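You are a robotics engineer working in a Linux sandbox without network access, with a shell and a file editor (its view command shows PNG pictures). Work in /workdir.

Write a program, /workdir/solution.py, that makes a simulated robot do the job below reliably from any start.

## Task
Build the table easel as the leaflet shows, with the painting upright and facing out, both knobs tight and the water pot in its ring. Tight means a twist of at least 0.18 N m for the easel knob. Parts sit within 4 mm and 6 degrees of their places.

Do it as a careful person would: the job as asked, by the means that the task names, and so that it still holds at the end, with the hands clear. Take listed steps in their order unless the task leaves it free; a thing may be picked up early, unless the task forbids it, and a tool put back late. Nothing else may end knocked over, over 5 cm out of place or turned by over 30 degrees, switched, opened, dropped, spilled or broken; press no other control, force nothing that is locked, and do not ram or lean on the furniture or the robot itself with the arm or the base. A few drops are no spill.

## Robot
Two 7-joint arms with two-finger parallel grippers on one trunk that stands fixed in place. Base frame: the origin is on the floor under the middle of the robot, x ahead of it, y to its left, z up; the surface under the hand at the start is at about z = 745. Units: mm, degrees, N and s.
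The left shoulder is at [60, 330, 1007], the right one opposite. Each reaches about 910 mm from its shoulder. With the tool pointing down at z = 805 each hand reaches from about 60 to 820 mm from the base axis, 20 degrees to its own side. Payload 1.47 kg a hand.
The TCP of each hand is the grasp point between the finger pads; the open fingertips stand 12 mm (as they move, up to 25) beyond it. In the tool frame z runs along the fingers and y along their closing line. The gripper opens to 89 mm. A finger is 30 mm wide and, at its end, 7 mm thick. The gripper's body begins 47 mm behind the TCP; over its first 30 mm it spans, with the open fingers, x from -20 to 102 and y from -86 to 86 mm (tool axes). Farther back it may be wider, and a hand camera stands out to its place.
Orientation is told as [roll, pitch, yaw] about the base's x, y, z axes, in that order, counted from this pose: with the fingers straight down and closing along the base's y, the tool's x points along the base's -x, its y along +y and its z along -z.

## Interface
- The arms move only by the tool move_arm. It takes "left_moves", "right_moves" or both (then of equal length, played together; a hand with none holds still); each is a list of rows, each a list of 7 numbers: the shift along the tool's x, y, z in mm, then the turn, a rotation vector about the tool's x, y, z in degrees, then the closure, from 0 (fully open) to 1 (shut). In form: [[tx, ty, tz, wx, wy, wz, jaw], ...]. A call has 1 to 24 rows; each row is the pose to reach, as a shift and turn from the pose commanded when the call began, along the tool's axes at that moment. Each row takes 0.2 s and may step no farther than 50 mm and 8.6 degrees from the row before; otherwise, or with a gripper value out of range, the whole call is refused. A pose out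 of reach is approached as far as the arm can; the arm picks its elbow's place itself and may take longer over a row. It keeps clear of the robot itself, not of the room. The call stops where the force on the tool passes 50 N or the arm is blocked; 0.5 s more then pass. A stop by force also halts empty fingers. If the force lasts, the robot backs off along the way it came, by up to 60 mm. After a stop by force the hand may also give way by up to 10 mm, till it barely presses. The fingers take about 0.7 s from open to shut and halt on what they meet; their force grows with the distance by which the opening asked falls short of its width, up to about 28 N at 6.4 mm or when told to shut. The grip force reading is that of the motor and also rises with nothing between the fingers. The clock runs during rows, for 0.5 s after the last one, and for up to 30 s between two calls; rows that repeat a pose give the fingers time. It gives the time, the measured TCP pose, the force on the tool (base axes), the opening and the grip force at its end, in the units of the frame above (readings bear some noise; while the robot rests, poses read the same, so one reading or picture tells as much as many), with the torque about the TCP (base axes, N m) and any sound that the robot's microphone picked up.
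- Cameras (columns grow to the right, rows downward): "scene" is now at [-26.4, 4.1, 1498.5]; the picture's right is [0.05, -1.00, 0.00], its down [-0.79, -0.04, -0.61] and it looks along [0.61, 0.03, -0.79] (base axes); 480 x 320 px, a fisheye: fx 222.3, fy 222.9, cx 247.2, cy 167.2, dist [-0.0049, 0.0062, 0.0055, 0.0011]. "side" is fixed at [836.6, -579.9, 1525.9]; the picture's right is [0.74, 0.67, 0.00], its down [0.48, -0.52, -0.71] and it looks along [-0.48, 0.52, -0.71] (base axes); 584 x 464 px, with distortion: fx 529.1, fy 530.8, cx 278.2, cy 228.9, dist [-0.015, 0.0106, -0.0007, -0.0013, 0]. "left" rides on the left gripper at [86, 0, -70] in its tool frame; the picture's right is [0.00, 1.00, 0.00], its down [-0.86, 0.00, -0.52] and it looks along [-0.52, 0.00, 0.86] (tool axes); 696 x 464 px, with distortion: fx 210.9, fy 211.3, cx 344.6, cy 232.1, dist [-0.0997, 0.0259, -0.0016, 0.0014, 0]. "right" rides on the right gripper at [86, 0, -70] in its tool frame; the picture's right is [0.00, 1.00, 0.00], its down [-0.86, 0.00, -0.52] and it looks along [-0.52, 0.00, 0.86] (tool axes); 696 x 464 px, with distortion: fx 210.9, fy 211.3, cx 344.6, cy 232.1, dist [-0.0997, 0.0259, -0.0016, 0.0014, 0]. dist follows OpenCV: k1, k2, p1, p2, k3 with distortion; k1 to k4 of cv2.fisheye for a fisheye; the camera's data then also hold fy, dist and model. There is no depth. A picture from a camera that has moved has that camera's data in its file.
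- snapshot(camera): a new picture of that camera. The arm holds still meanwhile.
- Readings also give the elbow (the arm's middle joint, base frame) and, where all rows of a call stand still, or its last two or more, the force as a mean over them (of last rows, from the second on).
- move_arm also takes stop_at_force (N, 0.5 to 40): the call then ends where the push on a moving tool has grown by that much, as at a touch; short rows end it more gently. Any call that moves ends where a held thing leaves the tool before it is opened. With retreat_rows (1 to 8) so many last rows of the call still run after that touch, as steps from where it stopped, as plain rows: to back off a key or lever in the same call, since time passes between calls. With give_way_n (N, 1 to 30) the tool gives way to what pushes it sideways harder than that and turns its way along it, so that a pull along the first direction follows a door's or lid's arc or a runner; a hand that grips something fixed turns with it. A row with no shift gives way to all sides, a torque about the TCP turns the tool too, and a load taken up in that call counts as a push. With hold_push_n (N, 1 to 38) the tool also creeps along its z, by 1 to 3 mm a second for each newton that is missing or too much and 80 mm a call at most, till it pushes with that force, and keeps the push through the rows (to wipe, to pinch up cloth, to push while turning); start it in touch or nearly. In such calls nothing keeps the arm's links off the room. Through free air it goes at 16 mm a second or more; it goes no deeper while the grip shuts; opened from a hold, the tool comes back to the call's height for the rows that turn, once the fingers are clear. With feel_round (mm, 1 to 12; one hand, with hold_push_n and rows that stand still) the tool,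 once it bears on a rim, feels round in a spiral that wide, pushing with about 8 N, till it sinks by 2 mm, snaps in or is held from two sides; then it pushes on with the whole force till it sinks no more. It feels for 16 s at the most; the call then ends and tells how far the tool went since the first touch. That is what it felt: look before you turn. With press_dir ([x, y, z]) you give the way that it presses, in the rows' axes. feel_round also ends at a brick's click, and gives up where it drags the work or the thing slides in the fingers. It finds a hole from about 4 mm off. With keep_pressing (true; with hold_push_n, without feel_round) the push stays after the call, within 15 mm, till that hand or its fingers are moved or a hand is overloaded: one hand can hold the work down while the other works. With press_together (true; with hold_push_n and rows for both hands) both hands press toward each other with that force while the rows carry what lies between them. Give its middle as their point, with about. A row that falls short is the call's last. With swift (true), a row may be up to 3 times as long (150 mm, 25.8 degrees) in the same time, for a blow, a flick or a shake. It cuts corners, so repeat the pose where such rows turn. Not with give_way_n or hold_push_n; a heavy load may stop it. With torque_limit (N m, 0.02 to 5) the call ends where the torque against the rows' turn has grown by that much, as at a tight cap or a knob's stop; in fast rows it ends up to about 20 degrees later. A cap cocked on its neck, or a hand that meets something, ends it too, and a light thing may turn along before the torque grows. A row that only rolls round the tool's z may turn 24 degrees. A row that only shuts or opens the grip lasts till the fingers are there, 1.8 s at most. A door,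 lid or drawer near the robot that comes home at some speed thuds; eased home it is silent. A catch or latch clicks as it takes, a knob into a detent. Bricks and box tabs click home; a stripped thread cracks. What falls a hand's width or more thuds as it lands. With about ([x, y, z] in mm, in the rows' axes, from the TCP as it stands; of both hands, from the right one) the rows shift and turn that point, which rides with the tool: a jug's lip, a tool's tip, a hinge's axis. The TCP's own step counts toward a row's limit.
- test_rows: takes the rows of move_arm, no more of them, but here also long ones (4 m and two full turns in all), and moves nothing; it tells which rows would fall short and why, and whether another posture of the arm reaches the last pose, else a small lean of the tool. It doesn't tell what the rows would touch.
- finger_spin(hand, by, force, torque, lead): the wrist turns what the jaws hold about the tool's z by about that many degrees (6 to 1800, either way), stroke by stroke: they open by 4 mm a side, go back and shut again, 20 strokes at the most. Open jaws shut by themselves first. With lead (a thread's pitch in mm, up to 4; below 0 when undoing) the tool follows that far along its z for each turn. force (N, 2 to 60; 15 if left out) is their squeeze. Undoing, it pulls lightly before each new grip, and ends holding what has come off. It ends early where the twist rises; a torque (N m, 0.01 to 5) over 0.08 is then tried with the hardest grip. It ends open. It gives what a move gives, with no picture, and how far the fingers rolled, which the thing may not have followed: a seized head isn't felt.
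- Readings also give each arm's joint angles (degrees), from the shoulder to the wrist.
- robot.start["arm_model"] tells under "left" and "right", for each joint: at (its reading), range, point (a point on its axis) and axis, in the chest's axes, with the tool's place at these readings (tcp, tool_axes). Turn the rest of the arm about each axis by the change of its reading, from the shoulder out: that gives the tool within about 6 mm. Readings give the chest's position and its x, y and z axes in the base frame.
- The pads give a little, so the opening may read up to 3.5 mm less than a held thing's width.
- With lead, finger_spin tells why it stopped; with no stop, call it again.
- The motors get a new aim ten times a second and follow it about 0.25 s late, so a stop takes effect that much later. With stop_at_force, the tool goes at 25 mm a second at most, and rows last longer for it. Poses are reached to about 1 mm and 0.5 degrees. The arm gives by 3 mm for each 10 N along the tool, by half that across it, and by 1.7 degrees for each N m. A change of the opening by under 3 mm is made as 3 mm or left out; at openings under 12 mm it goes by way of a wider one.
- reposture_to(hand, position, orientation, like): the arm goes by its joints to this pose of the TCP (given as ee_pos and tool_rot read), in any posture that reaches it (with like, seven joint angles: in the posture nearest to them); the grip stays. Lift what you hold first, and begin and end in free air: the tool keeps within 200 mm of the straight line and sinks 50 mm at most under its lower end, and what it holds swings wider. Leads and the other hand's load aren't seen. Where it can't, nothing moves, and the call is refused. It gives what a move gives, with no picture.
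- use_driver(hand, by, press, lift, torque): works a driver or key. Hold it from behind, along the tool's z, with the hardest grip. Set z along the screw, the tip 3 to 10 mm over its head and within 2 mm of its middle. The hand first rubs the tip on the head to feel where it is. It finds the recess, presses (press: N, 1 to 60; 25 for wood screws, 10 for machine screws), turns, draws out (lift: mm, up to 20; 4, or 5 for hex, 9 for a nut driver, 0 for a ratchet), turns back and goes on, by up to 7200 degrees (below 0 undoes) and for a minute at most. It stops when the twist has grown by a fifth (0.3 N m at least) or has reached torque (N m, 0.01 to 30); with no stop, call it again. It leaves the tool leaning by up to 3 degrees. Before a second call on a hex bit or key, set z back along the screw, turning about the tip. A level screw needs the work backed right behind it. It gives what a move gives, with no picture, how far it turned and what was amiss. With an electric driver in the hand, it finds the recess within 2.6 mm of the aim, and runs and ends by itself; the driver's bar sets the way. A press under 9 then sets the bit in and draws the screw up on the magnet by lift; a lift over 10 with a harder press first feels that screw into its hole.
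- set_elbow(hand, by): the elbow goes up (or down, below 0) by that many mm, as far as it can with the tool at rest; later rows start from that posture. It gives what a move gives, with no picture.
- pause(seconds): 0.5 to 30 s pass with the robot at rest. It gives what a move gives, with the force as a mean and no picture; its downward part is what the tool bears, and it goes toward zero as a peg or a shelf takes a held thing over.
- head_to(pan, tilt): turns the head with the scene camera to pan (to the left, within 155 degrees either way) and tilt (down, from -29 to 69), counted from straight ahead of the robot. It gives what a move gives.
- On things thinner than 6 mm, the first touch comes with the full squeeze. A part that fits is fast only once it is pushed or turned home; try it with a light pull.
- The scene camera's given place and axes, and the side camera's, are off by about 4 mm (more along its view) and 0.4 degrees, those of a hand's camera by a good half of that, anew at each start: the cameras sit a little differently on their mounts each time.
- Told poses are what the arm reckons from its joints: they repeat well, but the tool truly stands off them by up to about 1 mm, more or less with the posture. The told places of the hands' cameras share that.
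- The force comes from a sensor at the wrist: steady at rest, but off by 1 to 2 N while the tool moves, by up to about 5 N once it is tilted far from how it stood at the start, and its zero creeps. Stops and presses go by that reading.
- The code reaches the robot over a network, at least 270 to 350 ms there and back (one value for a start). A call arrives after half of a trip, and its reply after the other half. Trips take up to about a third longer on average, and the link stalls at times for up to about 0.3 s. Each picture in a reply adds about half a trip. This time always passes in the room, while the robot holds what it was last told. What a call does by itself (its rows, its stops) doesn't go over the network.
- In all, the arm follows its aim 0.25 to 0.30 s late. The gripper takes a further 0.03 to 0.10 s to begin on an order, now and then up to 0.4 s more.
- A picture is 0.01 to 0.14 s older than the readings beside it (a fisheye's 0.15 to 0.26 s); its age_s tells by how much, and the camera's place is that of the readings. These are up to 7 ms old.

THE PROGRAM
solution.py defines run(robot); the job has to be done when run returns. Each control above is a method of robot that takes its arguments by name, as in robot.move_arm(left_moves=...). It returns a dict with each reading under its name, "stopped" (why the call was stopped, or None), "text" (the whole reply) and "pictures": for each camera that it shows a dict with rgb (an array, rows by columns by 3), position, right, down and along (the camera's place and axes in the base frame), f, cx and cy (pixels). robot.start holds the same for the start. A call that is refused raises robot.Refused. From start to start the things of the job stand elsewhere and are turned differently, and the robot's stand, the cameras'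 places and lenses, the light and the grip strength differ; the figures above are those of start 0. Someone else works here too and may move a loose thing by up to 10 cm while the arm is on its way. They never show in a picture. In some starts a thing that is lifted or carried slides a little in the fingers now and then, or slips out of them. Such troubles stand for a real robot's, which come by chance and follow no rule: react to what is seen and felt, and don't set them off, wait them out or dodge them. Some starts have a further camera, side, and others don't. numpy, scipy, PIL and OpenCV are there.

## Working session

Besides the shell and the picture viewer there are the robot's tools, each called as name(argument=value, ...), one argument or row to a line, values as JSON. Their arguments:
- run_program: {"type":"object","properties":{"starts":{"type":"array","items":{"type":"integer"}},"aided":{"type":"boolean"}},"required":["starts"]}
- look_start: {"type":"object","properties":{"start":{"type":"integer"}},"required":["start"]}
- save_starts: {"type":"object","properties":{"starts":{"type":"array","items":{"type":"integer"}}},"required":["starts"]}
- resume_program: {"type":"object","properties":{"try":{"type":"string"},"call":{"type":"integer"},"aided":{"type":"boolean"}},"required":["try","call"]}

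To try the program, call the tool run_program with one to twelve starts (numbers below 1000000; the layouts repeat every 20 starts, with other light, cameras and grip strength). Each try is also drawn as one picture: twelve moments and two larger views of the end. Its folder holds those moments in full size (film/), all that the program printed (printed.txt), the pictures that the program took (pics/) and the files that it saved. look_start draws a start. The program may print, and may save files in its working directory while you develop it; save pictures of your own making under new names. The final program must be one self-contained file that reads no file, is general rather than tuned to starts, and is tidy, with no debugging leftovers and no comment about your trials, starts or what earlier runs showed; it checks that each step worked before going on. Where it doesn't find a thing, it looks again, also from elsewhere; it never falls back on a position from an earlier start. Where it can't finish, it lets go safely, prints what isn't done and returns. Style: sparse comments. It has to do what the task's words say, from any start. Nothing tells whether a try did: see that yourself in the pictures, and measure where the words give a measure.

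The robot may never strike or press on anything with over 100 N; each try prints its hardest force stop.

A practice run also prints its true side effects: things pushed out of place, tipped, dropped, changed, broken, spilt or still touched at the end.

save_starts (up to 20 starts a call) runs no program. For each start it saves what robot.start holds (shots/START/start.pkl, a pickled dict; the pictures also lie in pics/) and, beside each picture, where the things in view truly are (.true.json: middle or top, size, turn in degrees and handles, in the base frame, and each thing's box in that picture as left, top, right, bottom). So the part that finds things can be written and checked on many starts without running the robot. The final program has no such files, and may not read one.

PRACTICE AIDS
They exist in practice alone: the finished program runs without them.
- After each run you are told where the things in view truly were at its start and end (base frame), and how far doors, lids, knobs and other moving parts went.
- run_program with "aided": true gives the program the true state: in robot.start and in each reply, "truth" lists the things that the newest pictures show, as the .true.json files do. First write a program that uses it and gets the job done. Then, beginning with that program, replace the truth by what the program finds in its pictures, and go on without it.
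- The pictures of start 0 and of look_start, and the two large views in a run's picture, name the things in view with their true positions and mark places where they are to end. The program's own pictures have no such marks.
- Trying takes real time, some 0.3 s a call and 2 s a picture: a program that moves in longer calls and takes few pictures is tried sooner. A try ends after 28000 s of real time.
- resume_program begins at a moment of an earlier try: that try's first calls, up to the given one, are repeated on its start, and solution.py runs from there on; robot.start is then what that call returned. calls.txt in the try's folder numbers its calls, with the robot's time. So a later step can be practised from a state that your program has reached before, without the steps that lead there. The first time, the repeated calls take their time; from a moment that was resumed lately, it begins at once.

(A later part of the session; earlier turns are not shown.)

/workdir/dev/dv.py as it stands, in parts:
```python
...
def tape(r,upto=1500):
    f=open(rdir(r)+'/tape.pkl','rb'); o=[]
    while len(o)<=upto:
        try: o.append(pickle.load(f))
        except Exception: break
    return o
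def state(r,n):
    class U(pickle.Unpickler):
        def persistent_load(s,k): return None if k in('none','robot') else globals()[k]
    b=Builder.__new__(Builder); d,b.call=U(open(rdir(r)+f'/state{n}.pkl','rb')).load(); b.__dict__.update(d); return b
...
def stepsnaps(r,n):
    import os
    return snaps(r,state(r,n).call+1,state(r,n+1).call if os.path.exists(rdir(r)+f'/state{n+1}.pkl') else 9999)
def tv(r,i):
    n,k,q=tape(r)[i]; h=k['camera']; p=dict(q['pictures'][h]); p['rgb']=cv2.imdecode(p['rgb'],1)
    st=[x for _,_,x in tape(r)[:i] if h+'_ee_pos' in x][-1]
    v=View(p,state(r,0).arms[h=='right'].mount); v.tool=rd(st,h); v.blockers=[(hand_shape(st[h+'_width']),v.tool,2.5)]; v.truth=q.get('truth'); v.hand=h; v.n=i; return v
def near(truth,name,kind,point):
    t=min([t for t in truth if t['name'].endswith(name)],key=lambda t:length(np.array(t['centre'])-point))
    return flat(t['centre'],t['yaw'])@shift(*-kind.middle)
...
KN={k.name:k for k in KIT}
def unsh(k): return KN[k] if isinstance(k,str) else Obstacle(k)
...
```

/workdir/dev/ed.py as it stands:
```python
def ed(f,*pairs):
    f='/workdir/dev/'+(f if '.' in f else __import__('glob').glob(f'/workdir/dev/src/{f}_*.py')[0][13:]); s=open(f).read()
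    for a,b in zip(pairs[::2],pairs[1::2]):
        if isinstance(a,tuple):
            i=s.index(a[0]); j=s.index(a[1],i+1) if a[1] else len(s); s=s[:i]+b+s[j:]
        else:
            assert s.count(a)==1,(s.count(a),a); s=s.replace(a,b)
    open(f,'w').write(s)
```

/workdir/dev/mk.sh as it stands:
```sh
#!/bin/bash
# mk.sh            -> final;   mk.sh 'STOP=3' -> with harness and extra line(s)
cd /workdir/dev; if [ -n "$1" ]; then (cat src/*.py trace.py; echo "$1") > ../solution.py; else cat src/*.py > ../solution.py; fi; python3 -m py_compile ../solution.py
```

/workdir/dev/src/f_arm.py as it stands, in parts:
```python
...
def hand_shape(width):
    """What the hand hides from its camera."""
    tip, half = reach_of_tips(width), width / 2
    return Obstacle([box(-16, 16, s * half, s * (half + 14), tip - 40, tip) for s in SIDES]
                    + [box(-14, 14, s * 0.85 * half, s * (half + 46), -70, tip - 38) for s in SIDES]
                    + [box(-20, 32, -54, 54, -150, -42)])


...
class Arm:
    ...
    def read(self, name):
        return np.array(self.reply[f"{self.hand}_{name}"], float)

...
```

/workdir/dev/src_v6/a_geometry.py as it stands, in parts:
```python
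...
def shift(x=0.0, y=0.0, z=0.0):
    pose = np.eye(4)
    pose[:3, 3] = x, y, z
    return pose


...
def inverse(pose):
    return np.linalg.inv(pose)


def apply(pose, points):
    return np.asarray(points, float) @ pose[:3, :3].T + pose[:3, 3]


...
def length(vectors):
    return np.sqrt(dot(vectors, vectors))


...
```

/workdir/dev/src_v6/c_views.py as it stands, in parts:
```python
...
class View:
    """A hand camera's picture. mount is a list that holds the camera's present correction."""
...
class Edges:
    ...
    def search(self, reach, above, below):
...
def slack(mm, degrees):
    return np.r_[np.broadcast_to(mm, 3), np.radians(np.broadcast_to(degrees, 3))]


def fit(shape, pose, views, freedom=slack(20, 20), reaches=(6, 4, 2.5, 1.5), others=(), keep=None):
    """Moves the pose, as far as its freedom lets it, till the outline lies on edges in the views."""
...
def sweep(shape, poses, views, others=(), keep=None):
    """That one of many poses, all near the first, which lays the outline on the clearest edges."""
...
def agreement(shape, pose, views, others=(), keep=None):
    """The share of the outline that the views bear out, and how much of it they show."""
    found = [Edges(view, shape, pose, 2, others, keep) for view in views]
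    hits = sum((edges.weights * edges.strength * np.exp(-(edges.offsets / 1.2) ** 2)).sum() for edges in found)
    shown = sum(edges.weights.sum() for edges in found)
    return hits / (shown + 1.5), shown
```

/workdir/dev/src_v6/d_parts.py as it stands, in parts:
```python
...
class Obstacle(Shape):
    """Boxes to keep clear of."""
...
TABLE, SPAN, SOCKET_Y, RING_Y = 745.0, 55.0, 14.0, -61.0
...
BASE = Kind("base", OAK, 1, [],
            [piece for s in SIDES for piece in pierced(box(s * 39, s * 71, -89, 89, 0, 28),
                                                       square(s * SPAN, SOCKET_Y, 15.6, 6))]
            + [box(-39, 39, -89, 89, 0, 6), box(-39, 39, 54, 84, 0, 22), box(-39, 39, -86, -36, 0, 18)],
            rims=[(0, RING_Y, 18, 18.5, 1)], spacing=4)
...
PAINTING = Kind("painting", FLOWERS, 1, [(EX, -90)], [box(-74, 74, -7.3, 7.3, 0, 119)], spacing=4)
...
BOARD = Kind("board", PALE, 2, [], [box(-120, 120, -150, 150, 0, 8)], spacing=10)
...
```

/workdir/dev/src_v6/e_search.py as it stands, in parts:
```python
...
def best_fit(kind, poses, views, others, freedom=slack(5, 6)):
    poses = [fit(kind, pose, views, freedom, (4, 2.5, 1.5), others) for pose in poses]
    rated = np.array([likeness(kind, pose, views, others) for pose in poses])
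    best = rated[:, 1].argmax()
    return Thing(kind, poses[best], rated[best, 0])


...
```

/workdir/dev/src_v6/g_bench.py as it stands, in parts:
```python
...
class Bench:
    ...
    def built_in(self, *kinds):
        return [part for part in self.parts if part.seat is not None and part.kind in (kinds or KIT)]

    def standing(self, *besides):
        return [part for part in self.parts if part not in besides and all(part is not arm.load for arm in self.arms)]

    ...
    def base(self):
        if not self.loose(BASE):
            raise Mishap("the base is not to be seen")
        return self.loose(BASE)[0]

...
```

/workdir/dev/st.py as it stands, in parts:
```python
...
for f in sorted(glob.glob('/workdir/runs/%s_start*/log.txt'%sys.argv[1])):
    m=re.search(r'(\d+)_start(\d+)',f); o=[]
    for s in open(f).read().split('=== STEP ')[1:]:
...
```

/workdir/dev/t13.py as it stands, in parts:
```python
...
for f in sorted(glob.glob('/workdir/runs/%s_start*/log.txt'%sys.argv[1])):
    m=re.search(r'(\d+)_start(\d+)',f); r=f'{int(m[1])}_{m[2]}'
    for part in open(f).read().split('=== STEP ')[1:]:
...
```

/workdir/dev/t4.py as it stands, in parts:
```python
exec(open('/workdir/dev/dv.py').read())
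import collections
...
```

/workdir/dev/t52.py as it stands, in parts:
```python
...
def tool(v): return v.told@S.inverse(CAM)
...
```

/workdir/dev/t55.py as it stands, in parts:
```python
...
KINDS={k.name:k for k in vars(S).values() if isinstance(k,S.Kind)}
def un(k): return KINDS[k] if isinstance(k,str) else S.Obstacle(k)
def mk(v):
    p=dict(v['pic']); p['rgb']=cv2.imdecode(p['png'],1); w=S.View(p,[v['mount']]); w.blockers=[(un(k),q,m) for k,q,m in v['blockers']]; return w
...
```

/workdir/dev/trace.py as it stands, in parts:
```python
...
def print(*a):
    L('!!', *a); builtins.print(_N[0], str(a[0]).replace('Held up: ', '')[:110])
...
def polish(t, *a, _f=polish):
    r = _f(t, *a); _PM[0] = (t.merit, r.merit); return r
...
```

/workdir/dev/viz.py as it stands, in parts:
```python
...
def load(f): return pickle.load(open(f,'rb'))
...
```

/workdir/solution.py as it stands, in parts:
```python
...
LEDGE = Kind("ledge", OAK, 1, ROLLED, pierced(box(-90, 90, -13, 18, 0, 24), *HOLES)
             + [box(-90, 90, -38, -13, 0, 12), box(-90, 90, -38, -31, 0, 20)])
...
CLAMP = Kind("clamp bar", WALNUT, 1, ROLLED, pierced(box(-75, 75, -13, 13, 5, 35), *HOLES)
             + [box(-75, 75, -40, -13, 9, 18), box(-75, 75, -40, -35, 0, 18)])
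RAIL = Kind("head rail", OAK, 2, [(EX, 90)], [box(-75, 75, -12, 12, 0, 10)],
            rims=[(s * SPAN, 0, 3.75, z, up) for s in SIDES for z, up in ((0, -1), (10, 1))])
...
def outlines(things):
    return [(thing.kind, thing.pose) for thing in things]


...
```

```bash
cd /workdir; sed -n 30,80p dev/dv.py; awk '/STEP 5/,/STEP 6/' runs/044_start364/log.txt | cut -c1-110 | tail -22
```

```text
            G.setdefault((ax,*[round(float(p[k]),1) if k!=ax else None for k in range(3)]),[]).append((*gg,m,st*wt))
    for k,r in sorted(G.items(),key=lambda a:str(a[0])):
        r=np.array(r); w=r[:,4].copy()
        if w.sum()<minw: continue
        for _ in range(8):
            A=r[:,:3]; d=np.linalg.solve(A.T@(w[:,None]*A)+np.eye(3)*.05,A.T@(w*r[:,3])); res=r[:,3]-A@d; w=r[:,4]/(1+(res/.4)**2)
        print('xyz'[k[0]],[None if a is None else a for a in k[1:]],'->',[None if a is None else round(float(a+b),1) for a,b in zip(k[1:],d)],'n',int(w.sum()),'res',round(float(np.median(abs(res))),2))
if 'hand_shape' not in globals(): exec(open('/workdir/dev/ex.py').read().split('import pickle')[0])
def rd(st,h):
    T=np.eye(4); T[:3,:3]=Rotation.from_euler('xyz',st[h+'_tool_rot'],degrees=True).as_matrix(); return placed(T@DOWN,st[h+'_ee_pos'])
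def lv(f,mount=None,h=None):
    p=load(f); h=h or p['hand']; v=View(p,mount or [p.get('mount',np.eye(4))]); v.hand=h; st=p['state']; v.tool=rd(st,h); v.state=st; v.truth=p.get('truth'); v.aim=p.get('aim')
    v.blockers=[(hand_shape(st[h+'_width']),v.tool,2.5)]; return v
def tpose(truth,name,shape,i=0):
    t=sorted([t for t in truth if t['name']==name],key=lambda t:t['centre'][1])[i]
    return flat(t['centre'],t['yaw'])@shift(*-shape.middle)
cv2.setNumThreads(1)
def rdir(r): a,b=r.split('_'); return f'/workdir/runs/{int(a):03d}_start{b}'
@functools.cache
def tape(r,upto=1500):
    f=open(rdir(r)+'/tape.pkl','rb'); o=[]
    while len(o)<=upto:
        try: o.append(pickle.load(f))
        except Exception: break
    return o
def state(r,n):
    class U(pickle.Unpickler):
        def persistent_load(s,k): return None if k in('none','robot') else globals()[k]
    b=Builder.__new__(Builder); d,b.call=U(open(rdir(r)+f'/state{n}.pkl','rb')).load(); b.__dict__.update(d); return b
def snaps(r,a,b): return [i for i,(n,k,q) in enumerate(tape(r)) if n=='snapshot' and a<=i<=b]
def stepsnaps(r,n):
    import os
    return snaps(r,state(r,n).call+1,state(r,n+1).call if os.path.exists(rdir(r)+f'/state{n+1}.pkl') else 9999)
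def tv(r,i):
    n,k,q=tape(r)[i]; h=k['camera']; p=dict(q['pictures'][h]); p['rgb']=cv2.imdecode(p['rgb'],1)
    st=[x for _,_,x in tape(r)[:i] if h+'_ee_pos' in x][-1]
    v=View(p,state(r,0).arms[h=='right'].mount); v.tool=rd(st,h); v.blockers=[(hand_shape(st[h+'_width']),v.tool,2.5)]; v.truth=q.get('truth'); v.hand=h; v.n=i; return v
def near(truth,name,kind,point):
    t=min([t for t in truth if t['name'].endswith(name)],key=lambda t:length(np.array(t['centre'])-point))
    return flat(t['centre'],t['yaw'])@shift(*-kind.middle)
def crop(v,point,r=30,s=4):
    c=v.project(np.array(point,float)); M=np.array([[s,0,-(c[0]-r)*s],[0,s,-(c[1]-r)*s]]); return cv2.warpAffine(v.rgb,M,(int(2*r*s),int(2*r*s)),flags=cv2.INTER_CUBIC)
KN={k.name:k for k in KIT}
def unsh(k): return KN[k] if isinstance(k,str) else Obstacle(k)
def unv(d,blockers=True):
    v=View({**d['pic'],'rgb':cv2.imdecode(d['pic']['png'],1)},[d['mount']]); v.truth=d['truth']; v.n=d['n']
    if blockers: v.blockers=[(unsh(k),p,m) for k,p,m in d['blockers']]
    return v
def samples(pat='*'): return [s for f in sorted(glob.glob(f'/tmp/rp_{pat}.pkl')) for s in pickle.load(open(f,'rb'))]
TN={'base':'base','upright':'upright','riser':'block','ledge':'ledge','painting':'painting','clamp bar':'bar','head rail':'rail','knob':'knob','water pot':'pot'}
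def tru(v,kind,pose):
[217 468s]    r move 3  [429.1  20.3 945.2] [ 0.1 -0.3 74.4] F [ 0.4  0.  -0.4] Mz 0.01 w 12.8 J [ -2  61 150]
[218 471s]    r move 19 {'stop_a': 2} [428.7  20.6 924.6] [ 0.  -0.3 74.5] F [0.3 0.4 0.5] Mz 0.01 w 12.8 J [ 
[219 472s]    r move 1  [429.1  20.5 940.9] [ 0.1 -0.2 74.4] F [ 0.4 -0.1 -0.4] Mz 0.01 w 12.8 J [ -2  60 151]
[220 474s]    r move 2  [441.   16.9 935.9] [-0.1  0.2 74.5] F [-0.2  0.2 -0.1] Mz 0.01 w 12.8 J [ -3  60 150]
[221 476s]    r move 9 {'stop_a': 2.5} [440.6  17.2 919.3] [-0.1  0.2 74.5] F [-0.1 -0.3 -0.6] Mz 0.01 w 12.8 
[222 478s]    r move 11 {'stop_a': 4.0} [441.2  17.8 917.2] [-0.2 -0.2 74.5] F [ 0.3 -0.2  0.4] Mz 0.01 w 12.8
[223 480s]    r move 1  [441.   17.  917.2] [-0.3  0.2 74.5] F [ 0.2 -0.3 -0.1] Mz 0.02 w 24.8 J [ -4  57 150]
[224 481s]    r move 5  [440.5  17.6 979. ] [ 0.1  0.3 74.5] F [0.3 0.2 0.1] Mz 0.01 w 24.8 J [ -2  67 149] 
[226 483s]    r move 2  [373.   35.8 978.6] [ 0.   0.3 74.5] F [ 0.1 -0.4 -0.2] Mz 0.01 w 88.8 J [  0  65 155]
[227 483s] BASE True [0.5 0.  0. ][-0.   0.   0.1] 0.70 276 TRUE d[0.9 0.  1.6] y-106.0 t0
[228 486s]    r move 4  [440.3  15.1 990.4] [ 0.2  0.3 74.6] F [0.2 0.1 0.2] Mz 0.0 w 32.8 J [ -2  69 149] 
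[229 490s]    r move 15 {'stop_a': 5} [440.7  15.5 917.4] [ 0.1  0.3 74.6] F [ 0.4 -0.1  0.1] Mz 0.02 w 32.8 J
[230 492s]    r move 1  [440.9  15.8 917.9] [-0.2  0.1 74.5] F [ 0.  -0.8  2.2] Mz 0.01 w 12.8 J [ -3  57 150]
[231 495s]    r move 10 {'stop_a': 5} [439.8  14.4 918. ] [-0.3  0.1 74.5] F [0.6 0.  3.2] Mz 0.0 w 12.8 J [ -
[232 497s]    r move 1  [440.   14.3 916.2] [-0.3  0.1 74.5] F [0.6 0.2 0.3] Mz 0.0 w 32.8 J [ -3  57 150] 
[233 498s]    r move 4  [439.2  14.1 988.7] [-0.2  0.1 74.6] F [-0.2 -0.1  0.2] Mz 0.01 w 32.8 J [ -2  68 149]
[233 498s] PLUMB True [-1.5  0.2 -1.7] TRUE d[-0.6 -2.7 -0.6] y-105.0 t0
[235 501s]    r move 4  [333.7  43.3 989.4] [ 0.  -0.1 74.6] F [0.2 0.2 0.1] Mz 0.0 w 88.4 J [  0  66 158] 
[236 501s] BASE True [ 0.1 -0.3 -0. ][-0.  0. -0.] 0.68 268 TRUE d[ 0.6 -0.   1.6] y-106.0 t0
[236 501s] ACCEPT? [-1.2  0.3 -2. ] t0.6 merits 0.55 0.57 TRUE d[-0.8 -2.  -0.9] y-105.0 t0
[236 501s] DONE painting [439.6  13.9 868.1] y-105.5 t0.0 m0.39 TRUE d[-1.4 -3.1  1.1] y-105.0 t0
[236 501s] === STEP 6 clamp bar [  0.  14. 173.] cpu 77
```

```bash
cd /workdir; cat > dev/t57.py <<'E'
exec(open('/workdir/dev/dv.py').read())
import re,os
OUT=[]
for d in sorted(glob.glob('/workdir/runs/0[34]*/state6.pkl')):
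    d=os.path.dirname(d); m=re.search(r'(\d+)_start(\d+)',d); r=f'{int(m[1])}_{m[2]}'
    if not os.path.exists(d+'/tape.pkl') or not os.path.exists(d+'/state5.pkl'): continue
    try: b=state(r,6); sn=stepsnaps(r,5)
    except Exception as e: print(r,e); continue
    log=open(d+'/log.txt').read(); log=log[log.index('STEP 5'):log.index('STEP 6')].splitlines()
    for i,l in enumerate(log):
        if ' BASE ' in l and 'w 8' in log[i-1]:
            n=int(l[1:].split()[0]); idx=[s for s in sn if s<=n][-2:]
            vs=[tv(r,k) for k in idx]
            if not vs[0].truth: continue
            tr=vs[0].truth+vs[1].truth
            try: P=near(tr,'painting',PAINTING,b.base.middle); B=near(tr,'base',BASE,b.base.middle)
            except ValueError: continue
            true=apply(inverse(B)@P,PAINTING.middle)
            others=[(t.kind.name if isinstance(t.kind,Kind) else t.kind.hull,t.pose) for t in b.standing(*b.built_in(PAINTING)) if length(t.middle-b.base.middle)<200]
            for v in vs: v.image=None; v.blockers=[(k.hull,p,m) for k,p,m in v.blockers]
            OUT.append(dict(r=r,n=n,true=true,base=b.base.pose,others=others,views=[dict(v.__dict__) for v in vs])); print(r,n,idx,true)
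    tape.cache_clear()
pickle.dump(OUT,open('/tmp/pv.pkl','wb'))
E
python3 dev/t57.py
```

```text
<string>:58: DeprecationWarning: Pickle, copy, and deepcopy support will be removed from itertools in Python 3.14.
Traceback (most recent call last):
  File "/workdir/dev/t57.py", line 19, in <module>
    others=[(t.kind.name if isinstance(t.kind,Kind) else t.kind.hull,t.pose) for t in b.standing(*b.built_in(PAINTING)) if length(t.middle-b.base.middle)<200]
                                                                                                                                  ^^^^^^^^
  File "/workdir/dev/src/d_parts.py", line 45, in middle
    return apply(self.pose, self.kind.middle)
                            ^^^^^^^^^^^^^^^^
AttributeError: 'Obstacle' object has no attribute 'middle'
```

```bash
cd /workdir; sed -i 's/ if length(t.middle-b.base.middle)<200\]/ if length(t.pose[:3,3]-b.base.middle)<300]/' dev/t57.py; python3 -W ignore dev/t57.py
```

```text
32_120 219 [217, 219] [ -2.36  -9.19 122.  ]
32_200 219 [217, 219] [ -0.44  -8.05 122.  ]
32_201 204 [202, 204] [ -0.02  -7.07 122.  ]
32_203 240 [238, 240] [  0.11  -7.07 122.  ]
32_205 207 [205, 207] [  0.73  -6.96 122.  ]
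32_207 204 [202, 204] [ -0.6   -7.05 122.  ]
32_221 232 [230, 232] [  0.12  -8.06 122.  ]
37_302 213 [211, 213] [ -0.02  -7.07 122.  ]
37_304 212 [210, 212] [  1.1   -7.99 122.  ]
37_306 206 [204, 206] [ -0.21  -6.   122.  ]
37_310 232 [230, 232] [  0.25  -8.06 122.  ]
37_314 207 [205, 207] [  0.54  -8.04 122.  ]
37_315 212 [210, 212] [ -2.07  -6.91 122.  ]
37_317 298 [296, 298] [ -0.71  -6.28 122.  ]
37_319 208 [206, 208] [ -0.86  -8.02 122.  ]
42_332 308 [306, 308] [  0.5   -7.26 122.  ]
42_343 245 [243, 245] [  0.11  -7.07 122.  ]
42_344 241 [239, 241] [ -0.38  -6.31 122.  ]
42_345 236 [234, 236] [ -0.26  -7.07 122.  ]
42_347 210 [208, 210] [ -0.48  -7.05 122.  ]
42_349 232 [230, 232] [ -0.39  -7.06 122.  ]
42_352 243 [241, 243] [  0.63  -7.25 122.  ]
42_354 358 [356, 358] [ -1.61  -7.44 122.  ]
44_328 224 [222, 224] [ -3.15  -8.49 122.  ]
44_328 233 [231, 233] [  0.01  -8.25 122.  ]
44_331 211 [209, 211] [-26.56  -7.16 122.  ]
44_331 245 [243, 245] [ -0.56  -7.98 122.  ]
44_335 217 [215, 217] [ -2.07  -6.91 122.  ]
44_335 226 [224, 226] [  0.13  -7.28 122.  ]
44_338 238 [236, 238] [ -6.41  -7.68 122.  ]
44_338 247 [245, 247] [  0.58  -8.04 122.  ]
44_360 323 [321, 323] [  1.63  -8.91 122.  ]
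44_360 332 [330, 332] [ -0.44  -8.05 122.  ]
44_362 314 [312, 314] [ -5.82  -8.9  122.  ]
44_362 323 [321, 323] [ -2.71  -9.47 122.  ]
44_364 227 [225, 227] [ -4.39  -6.46 122.  ]
44_364 236 [234, 236] [ -3.43  -6.18 122.  ]
44_365 239 [237, 239] [ -6.23  -7.69 122.  ]
```

```bash
cd /workdir; cat > dev/t58.py <<'E'
exec(open('/workdir/dev/dv.py').read())
def load_all():
    for o in pickle.load(open('/tmp/pv.pkl','rb')):
        vs=[]
        for d in o['views']:
            v=View.__new__(View); v.__dict__.update(d); v.image=cv2.GaussianBlur(64*v.rgb.astype(np.uint16),(0,0),0.6); v.blockers=[(Obstacle(k),p,m) for k,p,m in v.blockers]; vs.append(v)
        o['vs']=vs; o['oth']=[(unsh(k) if not isinstance(k,str) or k in KN else BOARD,p) for k,p in o['others']]; yield o
SEAT=shift(0,SOCKET_Y-21.3,62)
ends=lambda p: np.abs(p[:,0])>73.5
def X(o,p): return apply(inverse(o['base'])@p,PAINTING.middle)[0]
def A(o):
    vs,ot=o['vs'],o['oth']; seen=best_fit(PAINTING,[o['base']@SEAT],vs,ot,slack(1.5,1.5)); rival=polish(seen,vs,ot)
    return X(o,(rival if rival.merit>1.25*seen.merit else seen).pose),X(o,rival.pose)
def B(o):
    vs,ot=o['vs'],o['oth']
    return X(o,best_fit(PAINTING,[o['base']@SEAT@shift(x) for x in range(-10,11,2)],vs,ot,slack(1.5,1.5)).pose),X(o,best_fit(PAINTING,[o['base']@SEAT@shift(x) for x in range(-10,11,2)],vs,ot,slack([3,1.5,1],[1.5,.05,.5])).pose)
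def C(o):
    vs,ot=o['vs'],o['oth']; p=fit(PAINTING,o['base']@SEAT,vs,slack([.1,1.5,1.5],[1.5,.05,.5]),(4,2.5,1.5),ot)
    q=sweep(PAINTING,[p@shift(x) for x in sorted(np.arange(-10,10.1,.25),key=abs)],vs,ot,ends)
    return X(o,q),X(o,fit(PAINTING,q,vs,slack([3,1.5,1],[1.5,.05,.5]),(2.5,1.5),ot))
if __name__=='__main__':
    E=[]
    for o in load_all():
        e=np.r_[A(o),B(o),C(o)]-o['true'][0]; print(o['r'],o['n'],'%.1f'%o['true'][0],e)
        if abs(o['true'][0])<12: E.append(e)
    E=np.array(E); print('mean',E.mean(0),'rms',np.sqrt((E**2).mean(0)),'max',abs(E).max(0))
E
python3 -W ignore dev/t58.py
```

```text
32_120 219 -2.4 [1.37 1.22 1.16 1.31 1.63 1.29]
32_200 219 -0.4 [0.62 0.43 0.62 0.57 0.68 0.65]
32_201 204 -0.0 [0.47 0.02 0.47 0.05 0.27 0.05]
32_203 240 0.1 [ 0.16  0.04  0.16 -0.12  0.14  0.17]
32_205 207 0.7 [-0.29 -0.44 -0.29 -0.45 -0.46 -0.44]
32_207 204 -0.6 [0.6  0.59 0.77 0.57 0.6  0.56]
32_221 232 0.1 [-0.62 -1.16 -0.62 -1.22 -1.14 -1.18]
37_302 213 -0.0 [0.15 0.47 0.15 0.4  0.28 0.4 ]
37_304 212 1.1 [-0.41 -0.6  -0.41 -0.65 -0.56 -0.65]
37_306 206 -0.2 [0.24 0.23 0.07 0.27 0.21 0.23]
37_310 232 0.2 [-0.33 -0.49 -0.33 -0.52 -0.5  -0.37]
37_314 207 0.5 [-0.17 -0.19 -0.17  0.26 -0.03 -0.14]
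37_315 212 -2.1 [1.3  1.53 1.15 1.28 1.27 1.36]
37_317 298 -0.7 [0.92 1.06 0.92 1.06 0.97 1.06]
37_319 208 -0.9 [-0.13  0.01 -0.13 -0.05 -0.17 -0.05]
42_332 308 0.5 [0.27 0.27 0.27 0.24 0.27 0.22]
42_343 245 0.1 [0.17 0.06 0.17 0.07 0.17 0.13]
42_344 241 -0.4 [0.46 0.36 0.33 0.36 0.62 0.46]
42_345 236 -0.3 [-0.1  -0.38 -0.1  -0.33 -0.5  -0.33]
42_347 210 -0.5 [0.18 0.2  0.18 0.19 0.19 0.18]
42_349 232 -0.4 [-0.23 -0.55 -0.23 -0.75 -0.62 -0.57]
42_352 243 0.6 [-0.45 -0.45 -0.7  -0.72 -0.63 -0.45]
42_354 358 -1.6 [0.84 0.61 0.72 1.15 1.08 1.17]
44_328 224 -3.1 [ 0.35  0.28 -0.03 -0.24 -0.1  -0.21]
44_328 233 0.0 [0.03 0.26 0.03 0.26 0.26 0.23]
44_331 211 -26.6 [-0.02 -0.02 21.89 21.75 33.31 33.25]
44_331 245 -0.6 [0.74 0.78 0.74 0.76 0.63 0.77]
44_335 217 -2.1 [ 0.02 -0.04 -0.22 -0.26  0.06 -0.04]
44_335 226 0.1 [-0.46 -0.31 -0.61 -0.31 -0.4  -0.34]
44_338 238 -6.4 [-0.61 -0.61 -0.5  -0.63 -0.84 -0.7 ]
44_338 247 0.6 [-0.53 -0.53 -0.32 -0.36 -0.57 -0.39]
44_360 323 1.6 [0.59 0.68 0.76 0.7  0.89 0.7 ]
44_360 332 -0.4 [0.13 0.06 0.13 0.11 0.15 0.11]
44_362 314 -5.8 [ 2.51  0.23 -0.03  0.26  0.06  0.29]
44_362 323 -2.7 [ 1.86  0.09  0.17  0.17 -0.3   0.17]
44_364 227 -4.4 [2.82 0.48 0.58 0.54 0.63 0.53]
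44_364 236 -3.4 [2.22 0.44 0.44 0.48 0.42 0.46]
44_365 239 -6.2 [ 5.42  0.22  0.35  0.2  -0.03  0.23]
mean [0.54 0.13 0.15 0.13 0.13 0.15] rms [1.29 0.56 0.51 0.6  0.62 0.59] max [5.42 1.53 1.16 1.31 1.63 1.36]
```

```bash
cd /workdir; cat > dev/t59.py <<'E'
exec(open('/workdir/dev/t58.py').read().split("if __name__")[0])
def D(o,dx,R):
    vs,ot=o['vs'],o['oth']; seat=o['base']@SEAT@shift(dx)
    seen=best_fit(PAINTING,[seat@shift(x) for x in R],vs,ot,slack(1.5,1.5)); rival=polish(seen,vs,ot)
    s=rival if rival.merit>1.25*seen.merit else seen
    return X(o,s.pose)-o['true'][0]
E=[]; t0=time.time()
for o in load_all():
    e=[D(o,dx,range(-40,41,2)) for dx in (0,5,-15,27,-50,60)]; E.append(e); print(o['r'],o['n'],np.array(e),flush=True)
E=np.array(E); print('rms',np.sqrt((E**2).mean(0)),abs(E).max(0),(time.time()-t0)/E.size)
E
timeout 570 python3 -W ignore dev/t59.py
```

```text
32_120 219 [  1.16   1.1    1.1    1.1  -12.3    1.22]
32_200 219 [0.62 0.69 0.69 0.69 0.44 0.44]
32_201 204 [  0.47   0.56   0.56   0.56 -14.7   18.84]
32_203 240 [  0.16   0.06   0.06   0.06 -14.4    0.06]
32_205 207 [ -0.29  -0.43  -0.43  -0.43 -10.84  -0.45]
32_207 204 [ 0.77  0.65  0.65  0.65  0.59 38.4 ]
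32_221 232 [ -0.62  -0.83  -0.83  -0.83 -14.86  -1.16]
37_302 213 [0.15 0.07 0.07 0.07 0.47 0.48]
37_304 212 [ -0.41  -0.51  -0.51  -0.51 -16.42  -0.58]
37_306 206 [0.07 0.3  0.3  0.3  0.23 0.23]
37_310 232 [-0.33 -0.4  -0.4  -0.4  -0.48 -0.49]
37_314 207 [ -0.17  -0.06  -0.06  -0.06 -15.35  -0.19]
37_315 212 [1.15 1.23 1.23 1.23 1.53 1.52]
37_317 298 [0.92 1.01 1.01 1.01 1.07 1.07]
37_319 208 [-0.13 -0.41 -0.41 -0.41  0.01 21.67]
42_332 308 [  0.27   0.35   0.34   0.34 -14.55   0.27]
42_343 245 [  0.17   0.12   0.12   0.12 -14.17  22.08]
42_344 241 [ 0.33  0.41  0.41  0.41  0.36 19.84]
42_345 236 [ -0.1   -0.03  -0.03  -0.03 -14.46  -0.37]
42_347 210 [0.18 0.13 0.13 0.13 0.2  0.21]
42_349 232 [ -0.23  -0.3   -0.3   -0.3  -14.05  -0.57]
42_352 243 [ -0.7   -0.54  -0.54  -0.54 -11.12  -0.45]
42_354 358 [  0.72   0.77   0.78   0.78 -12.88  22.87]
44_328 224 [-0.03  0.09  0.09  0.09  0.26  0.28]
44_328 233 [ 0.03 -0.07 -0.07 -0.07  0.26  0.28]
44_331 211 [ 0.06  0.04  0.04 -0.02  0.06 14.17]
44_331 245 [ 0.74  0.75  0.75  0.75  0.78 22.8 ]
44_335 217 [-0.22 -0.31 -0.31 -0.31 -0.04 -0.04]
44_335 226 [-0.61 -0.53 -0.53 -0.53 -0.31 -0.31]
44_338 238 [-0.61 -0.62 -0.62 -0.61 -0.6  19.48]
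44_338 247 [-0.53 -0.53 -0.53 -0.53 -0.53 -0.54]
44_360 323 [  0.76   0.69   0.69   0.69 -11.3    0.68]
44_360 332 [0.13 0.04 0.04 0.04 0.06 0.06]
44_362 314 [ -0.03  -0.48   0.39  -0.48 -10.2   27.62]
44_362 323 [  0.17  -0.24  -0.24  -0.24 -11.85   0.1 ]
44_364 227 [ 0.58  0.45  0.45  0.45 -2.38 24.25]
44_364 236 [ 0.44  0.39  0.39  0.4   0.44 23.09]
44_365 239 [ 0.35  0.41  0.41  0.41 -1.62 33.01]
rms [ 0.51  0.53  0.53  0.53  8.76 14.31] [ 1.16  1.23  1.23  1.23 16.42 38.4 ] 2.19556129501577
```

```bash
cd /workdir; cat > dev/t60.py <<'E'
exec(open('/workdir/dev/t55.py').read().split('for f in sorted')[0])
import collections
R=collections.defaultdict(list)
for f in sorted(glob.glob('/tmp/rp_*.pkl')):
    for o in pickle.load(open(f,'rb')):
        if o['t']!='take': continue
        kind=KINDS[o['kind']]
        if kind.radius<S.SMALL or kind is S.UPRIGHT: continue
        v=mk(o['view']); tool=o['tool']; others=[(un(k),p) for k,p in o['others'] if not isinstance(k,str) or k in KINDS]+[(S.hand_shape(o['width']),tool)]
        v.blockers=[]
        share=lambda p:S.agreement(kind,p,[v],others)[0]
        fit=lambda p:S.fit(kind,p,[v],S.SLIDING,(5,3,1.5),others)
        def trial(start):
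            pose=fit(start); c=share(pose); out=[]
            for ref in (start,pose):
                out.append(share(fit(max((ref@S.shift(s*x) for s in (-1,1) for x in range(8,80,2)),key=share)))/c)
            out.append(max(share(fit(pose@S.shift(s*x))) for s in (-1,1) for x in range(10,70,4))/c)
            return out
        R[kind.name].append([trial(tool@o['hold']@S.shift(m)) for m in (0,-24.5,15.3,30.8)])
np.set_printoptions(precision=2,suppress=True)
for k,r in R.items():
    r=np.array(r); print(k,len(r),'true max',r[:,0].max(0),*['| >%.2f: %s'%(t,(r[:,1:]>t).mean((0,1))) for t in (1.05,1.22)])
E
time timeout 570 python3 -W ignore dev/t60.py
```

```text
ledge 17 true max [0.87 0.87 0.78] | >1.05: [0.88 1.   1.  ] | >1.22: [0.86 1.   0.98]
painting 14 true max [1.17 1.6  1.6 ] | >1.05: [0.88 1.   1.  ] | >1.22: [0.64 0.79 0.88]
clamp bar 15 true max [0.85 0.91 0.93] | >1.05: [0.91 1.   1.  ] | >1.22: [0.89 1.   1.  ]
head rail 15 true max [0.74 1.09 1.08] | >1.05: [1. 1. 1.] | >1.22: [1. 1. 1.]
real	4m39.358s
user	4m35.760s
sys	0m0.465s
```

```bash
cd /workdir/dev; python3 - <<'E'
from ed import ed
ed('f','''        if kind in (LEDGE, PAINTING, CLAMP, RAIL):
            aside = max((self.pose @ hold @ shift(side * x) for''','''        if kind in (LEDGE, CLAMP, RAIL):
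            aside = max((pose @ shift(side * x) for''')
ed('i','''        others = outlines(self.standing(part))
        seen = best_fit(part.kind, [self.base.pose @ step.seat], views, others, slack(1.5, 1.5))
''','''        others, play = outlines(self.standing(part)), 40 * (part.kind is PAINTING)
        starts = [self.base.pose @ step.seat @ shift(x) for x in range(-play, play + 1, 2)]
        seen = best_fit(part.kind, starts, views, others, slack(1.5, 1.5))
''')
E
./mk.sh; cp ../solution.py final_v7.py;  ./mk.sh 'BIAS=0.5; STOP=8'
```

```text
(no output)
```

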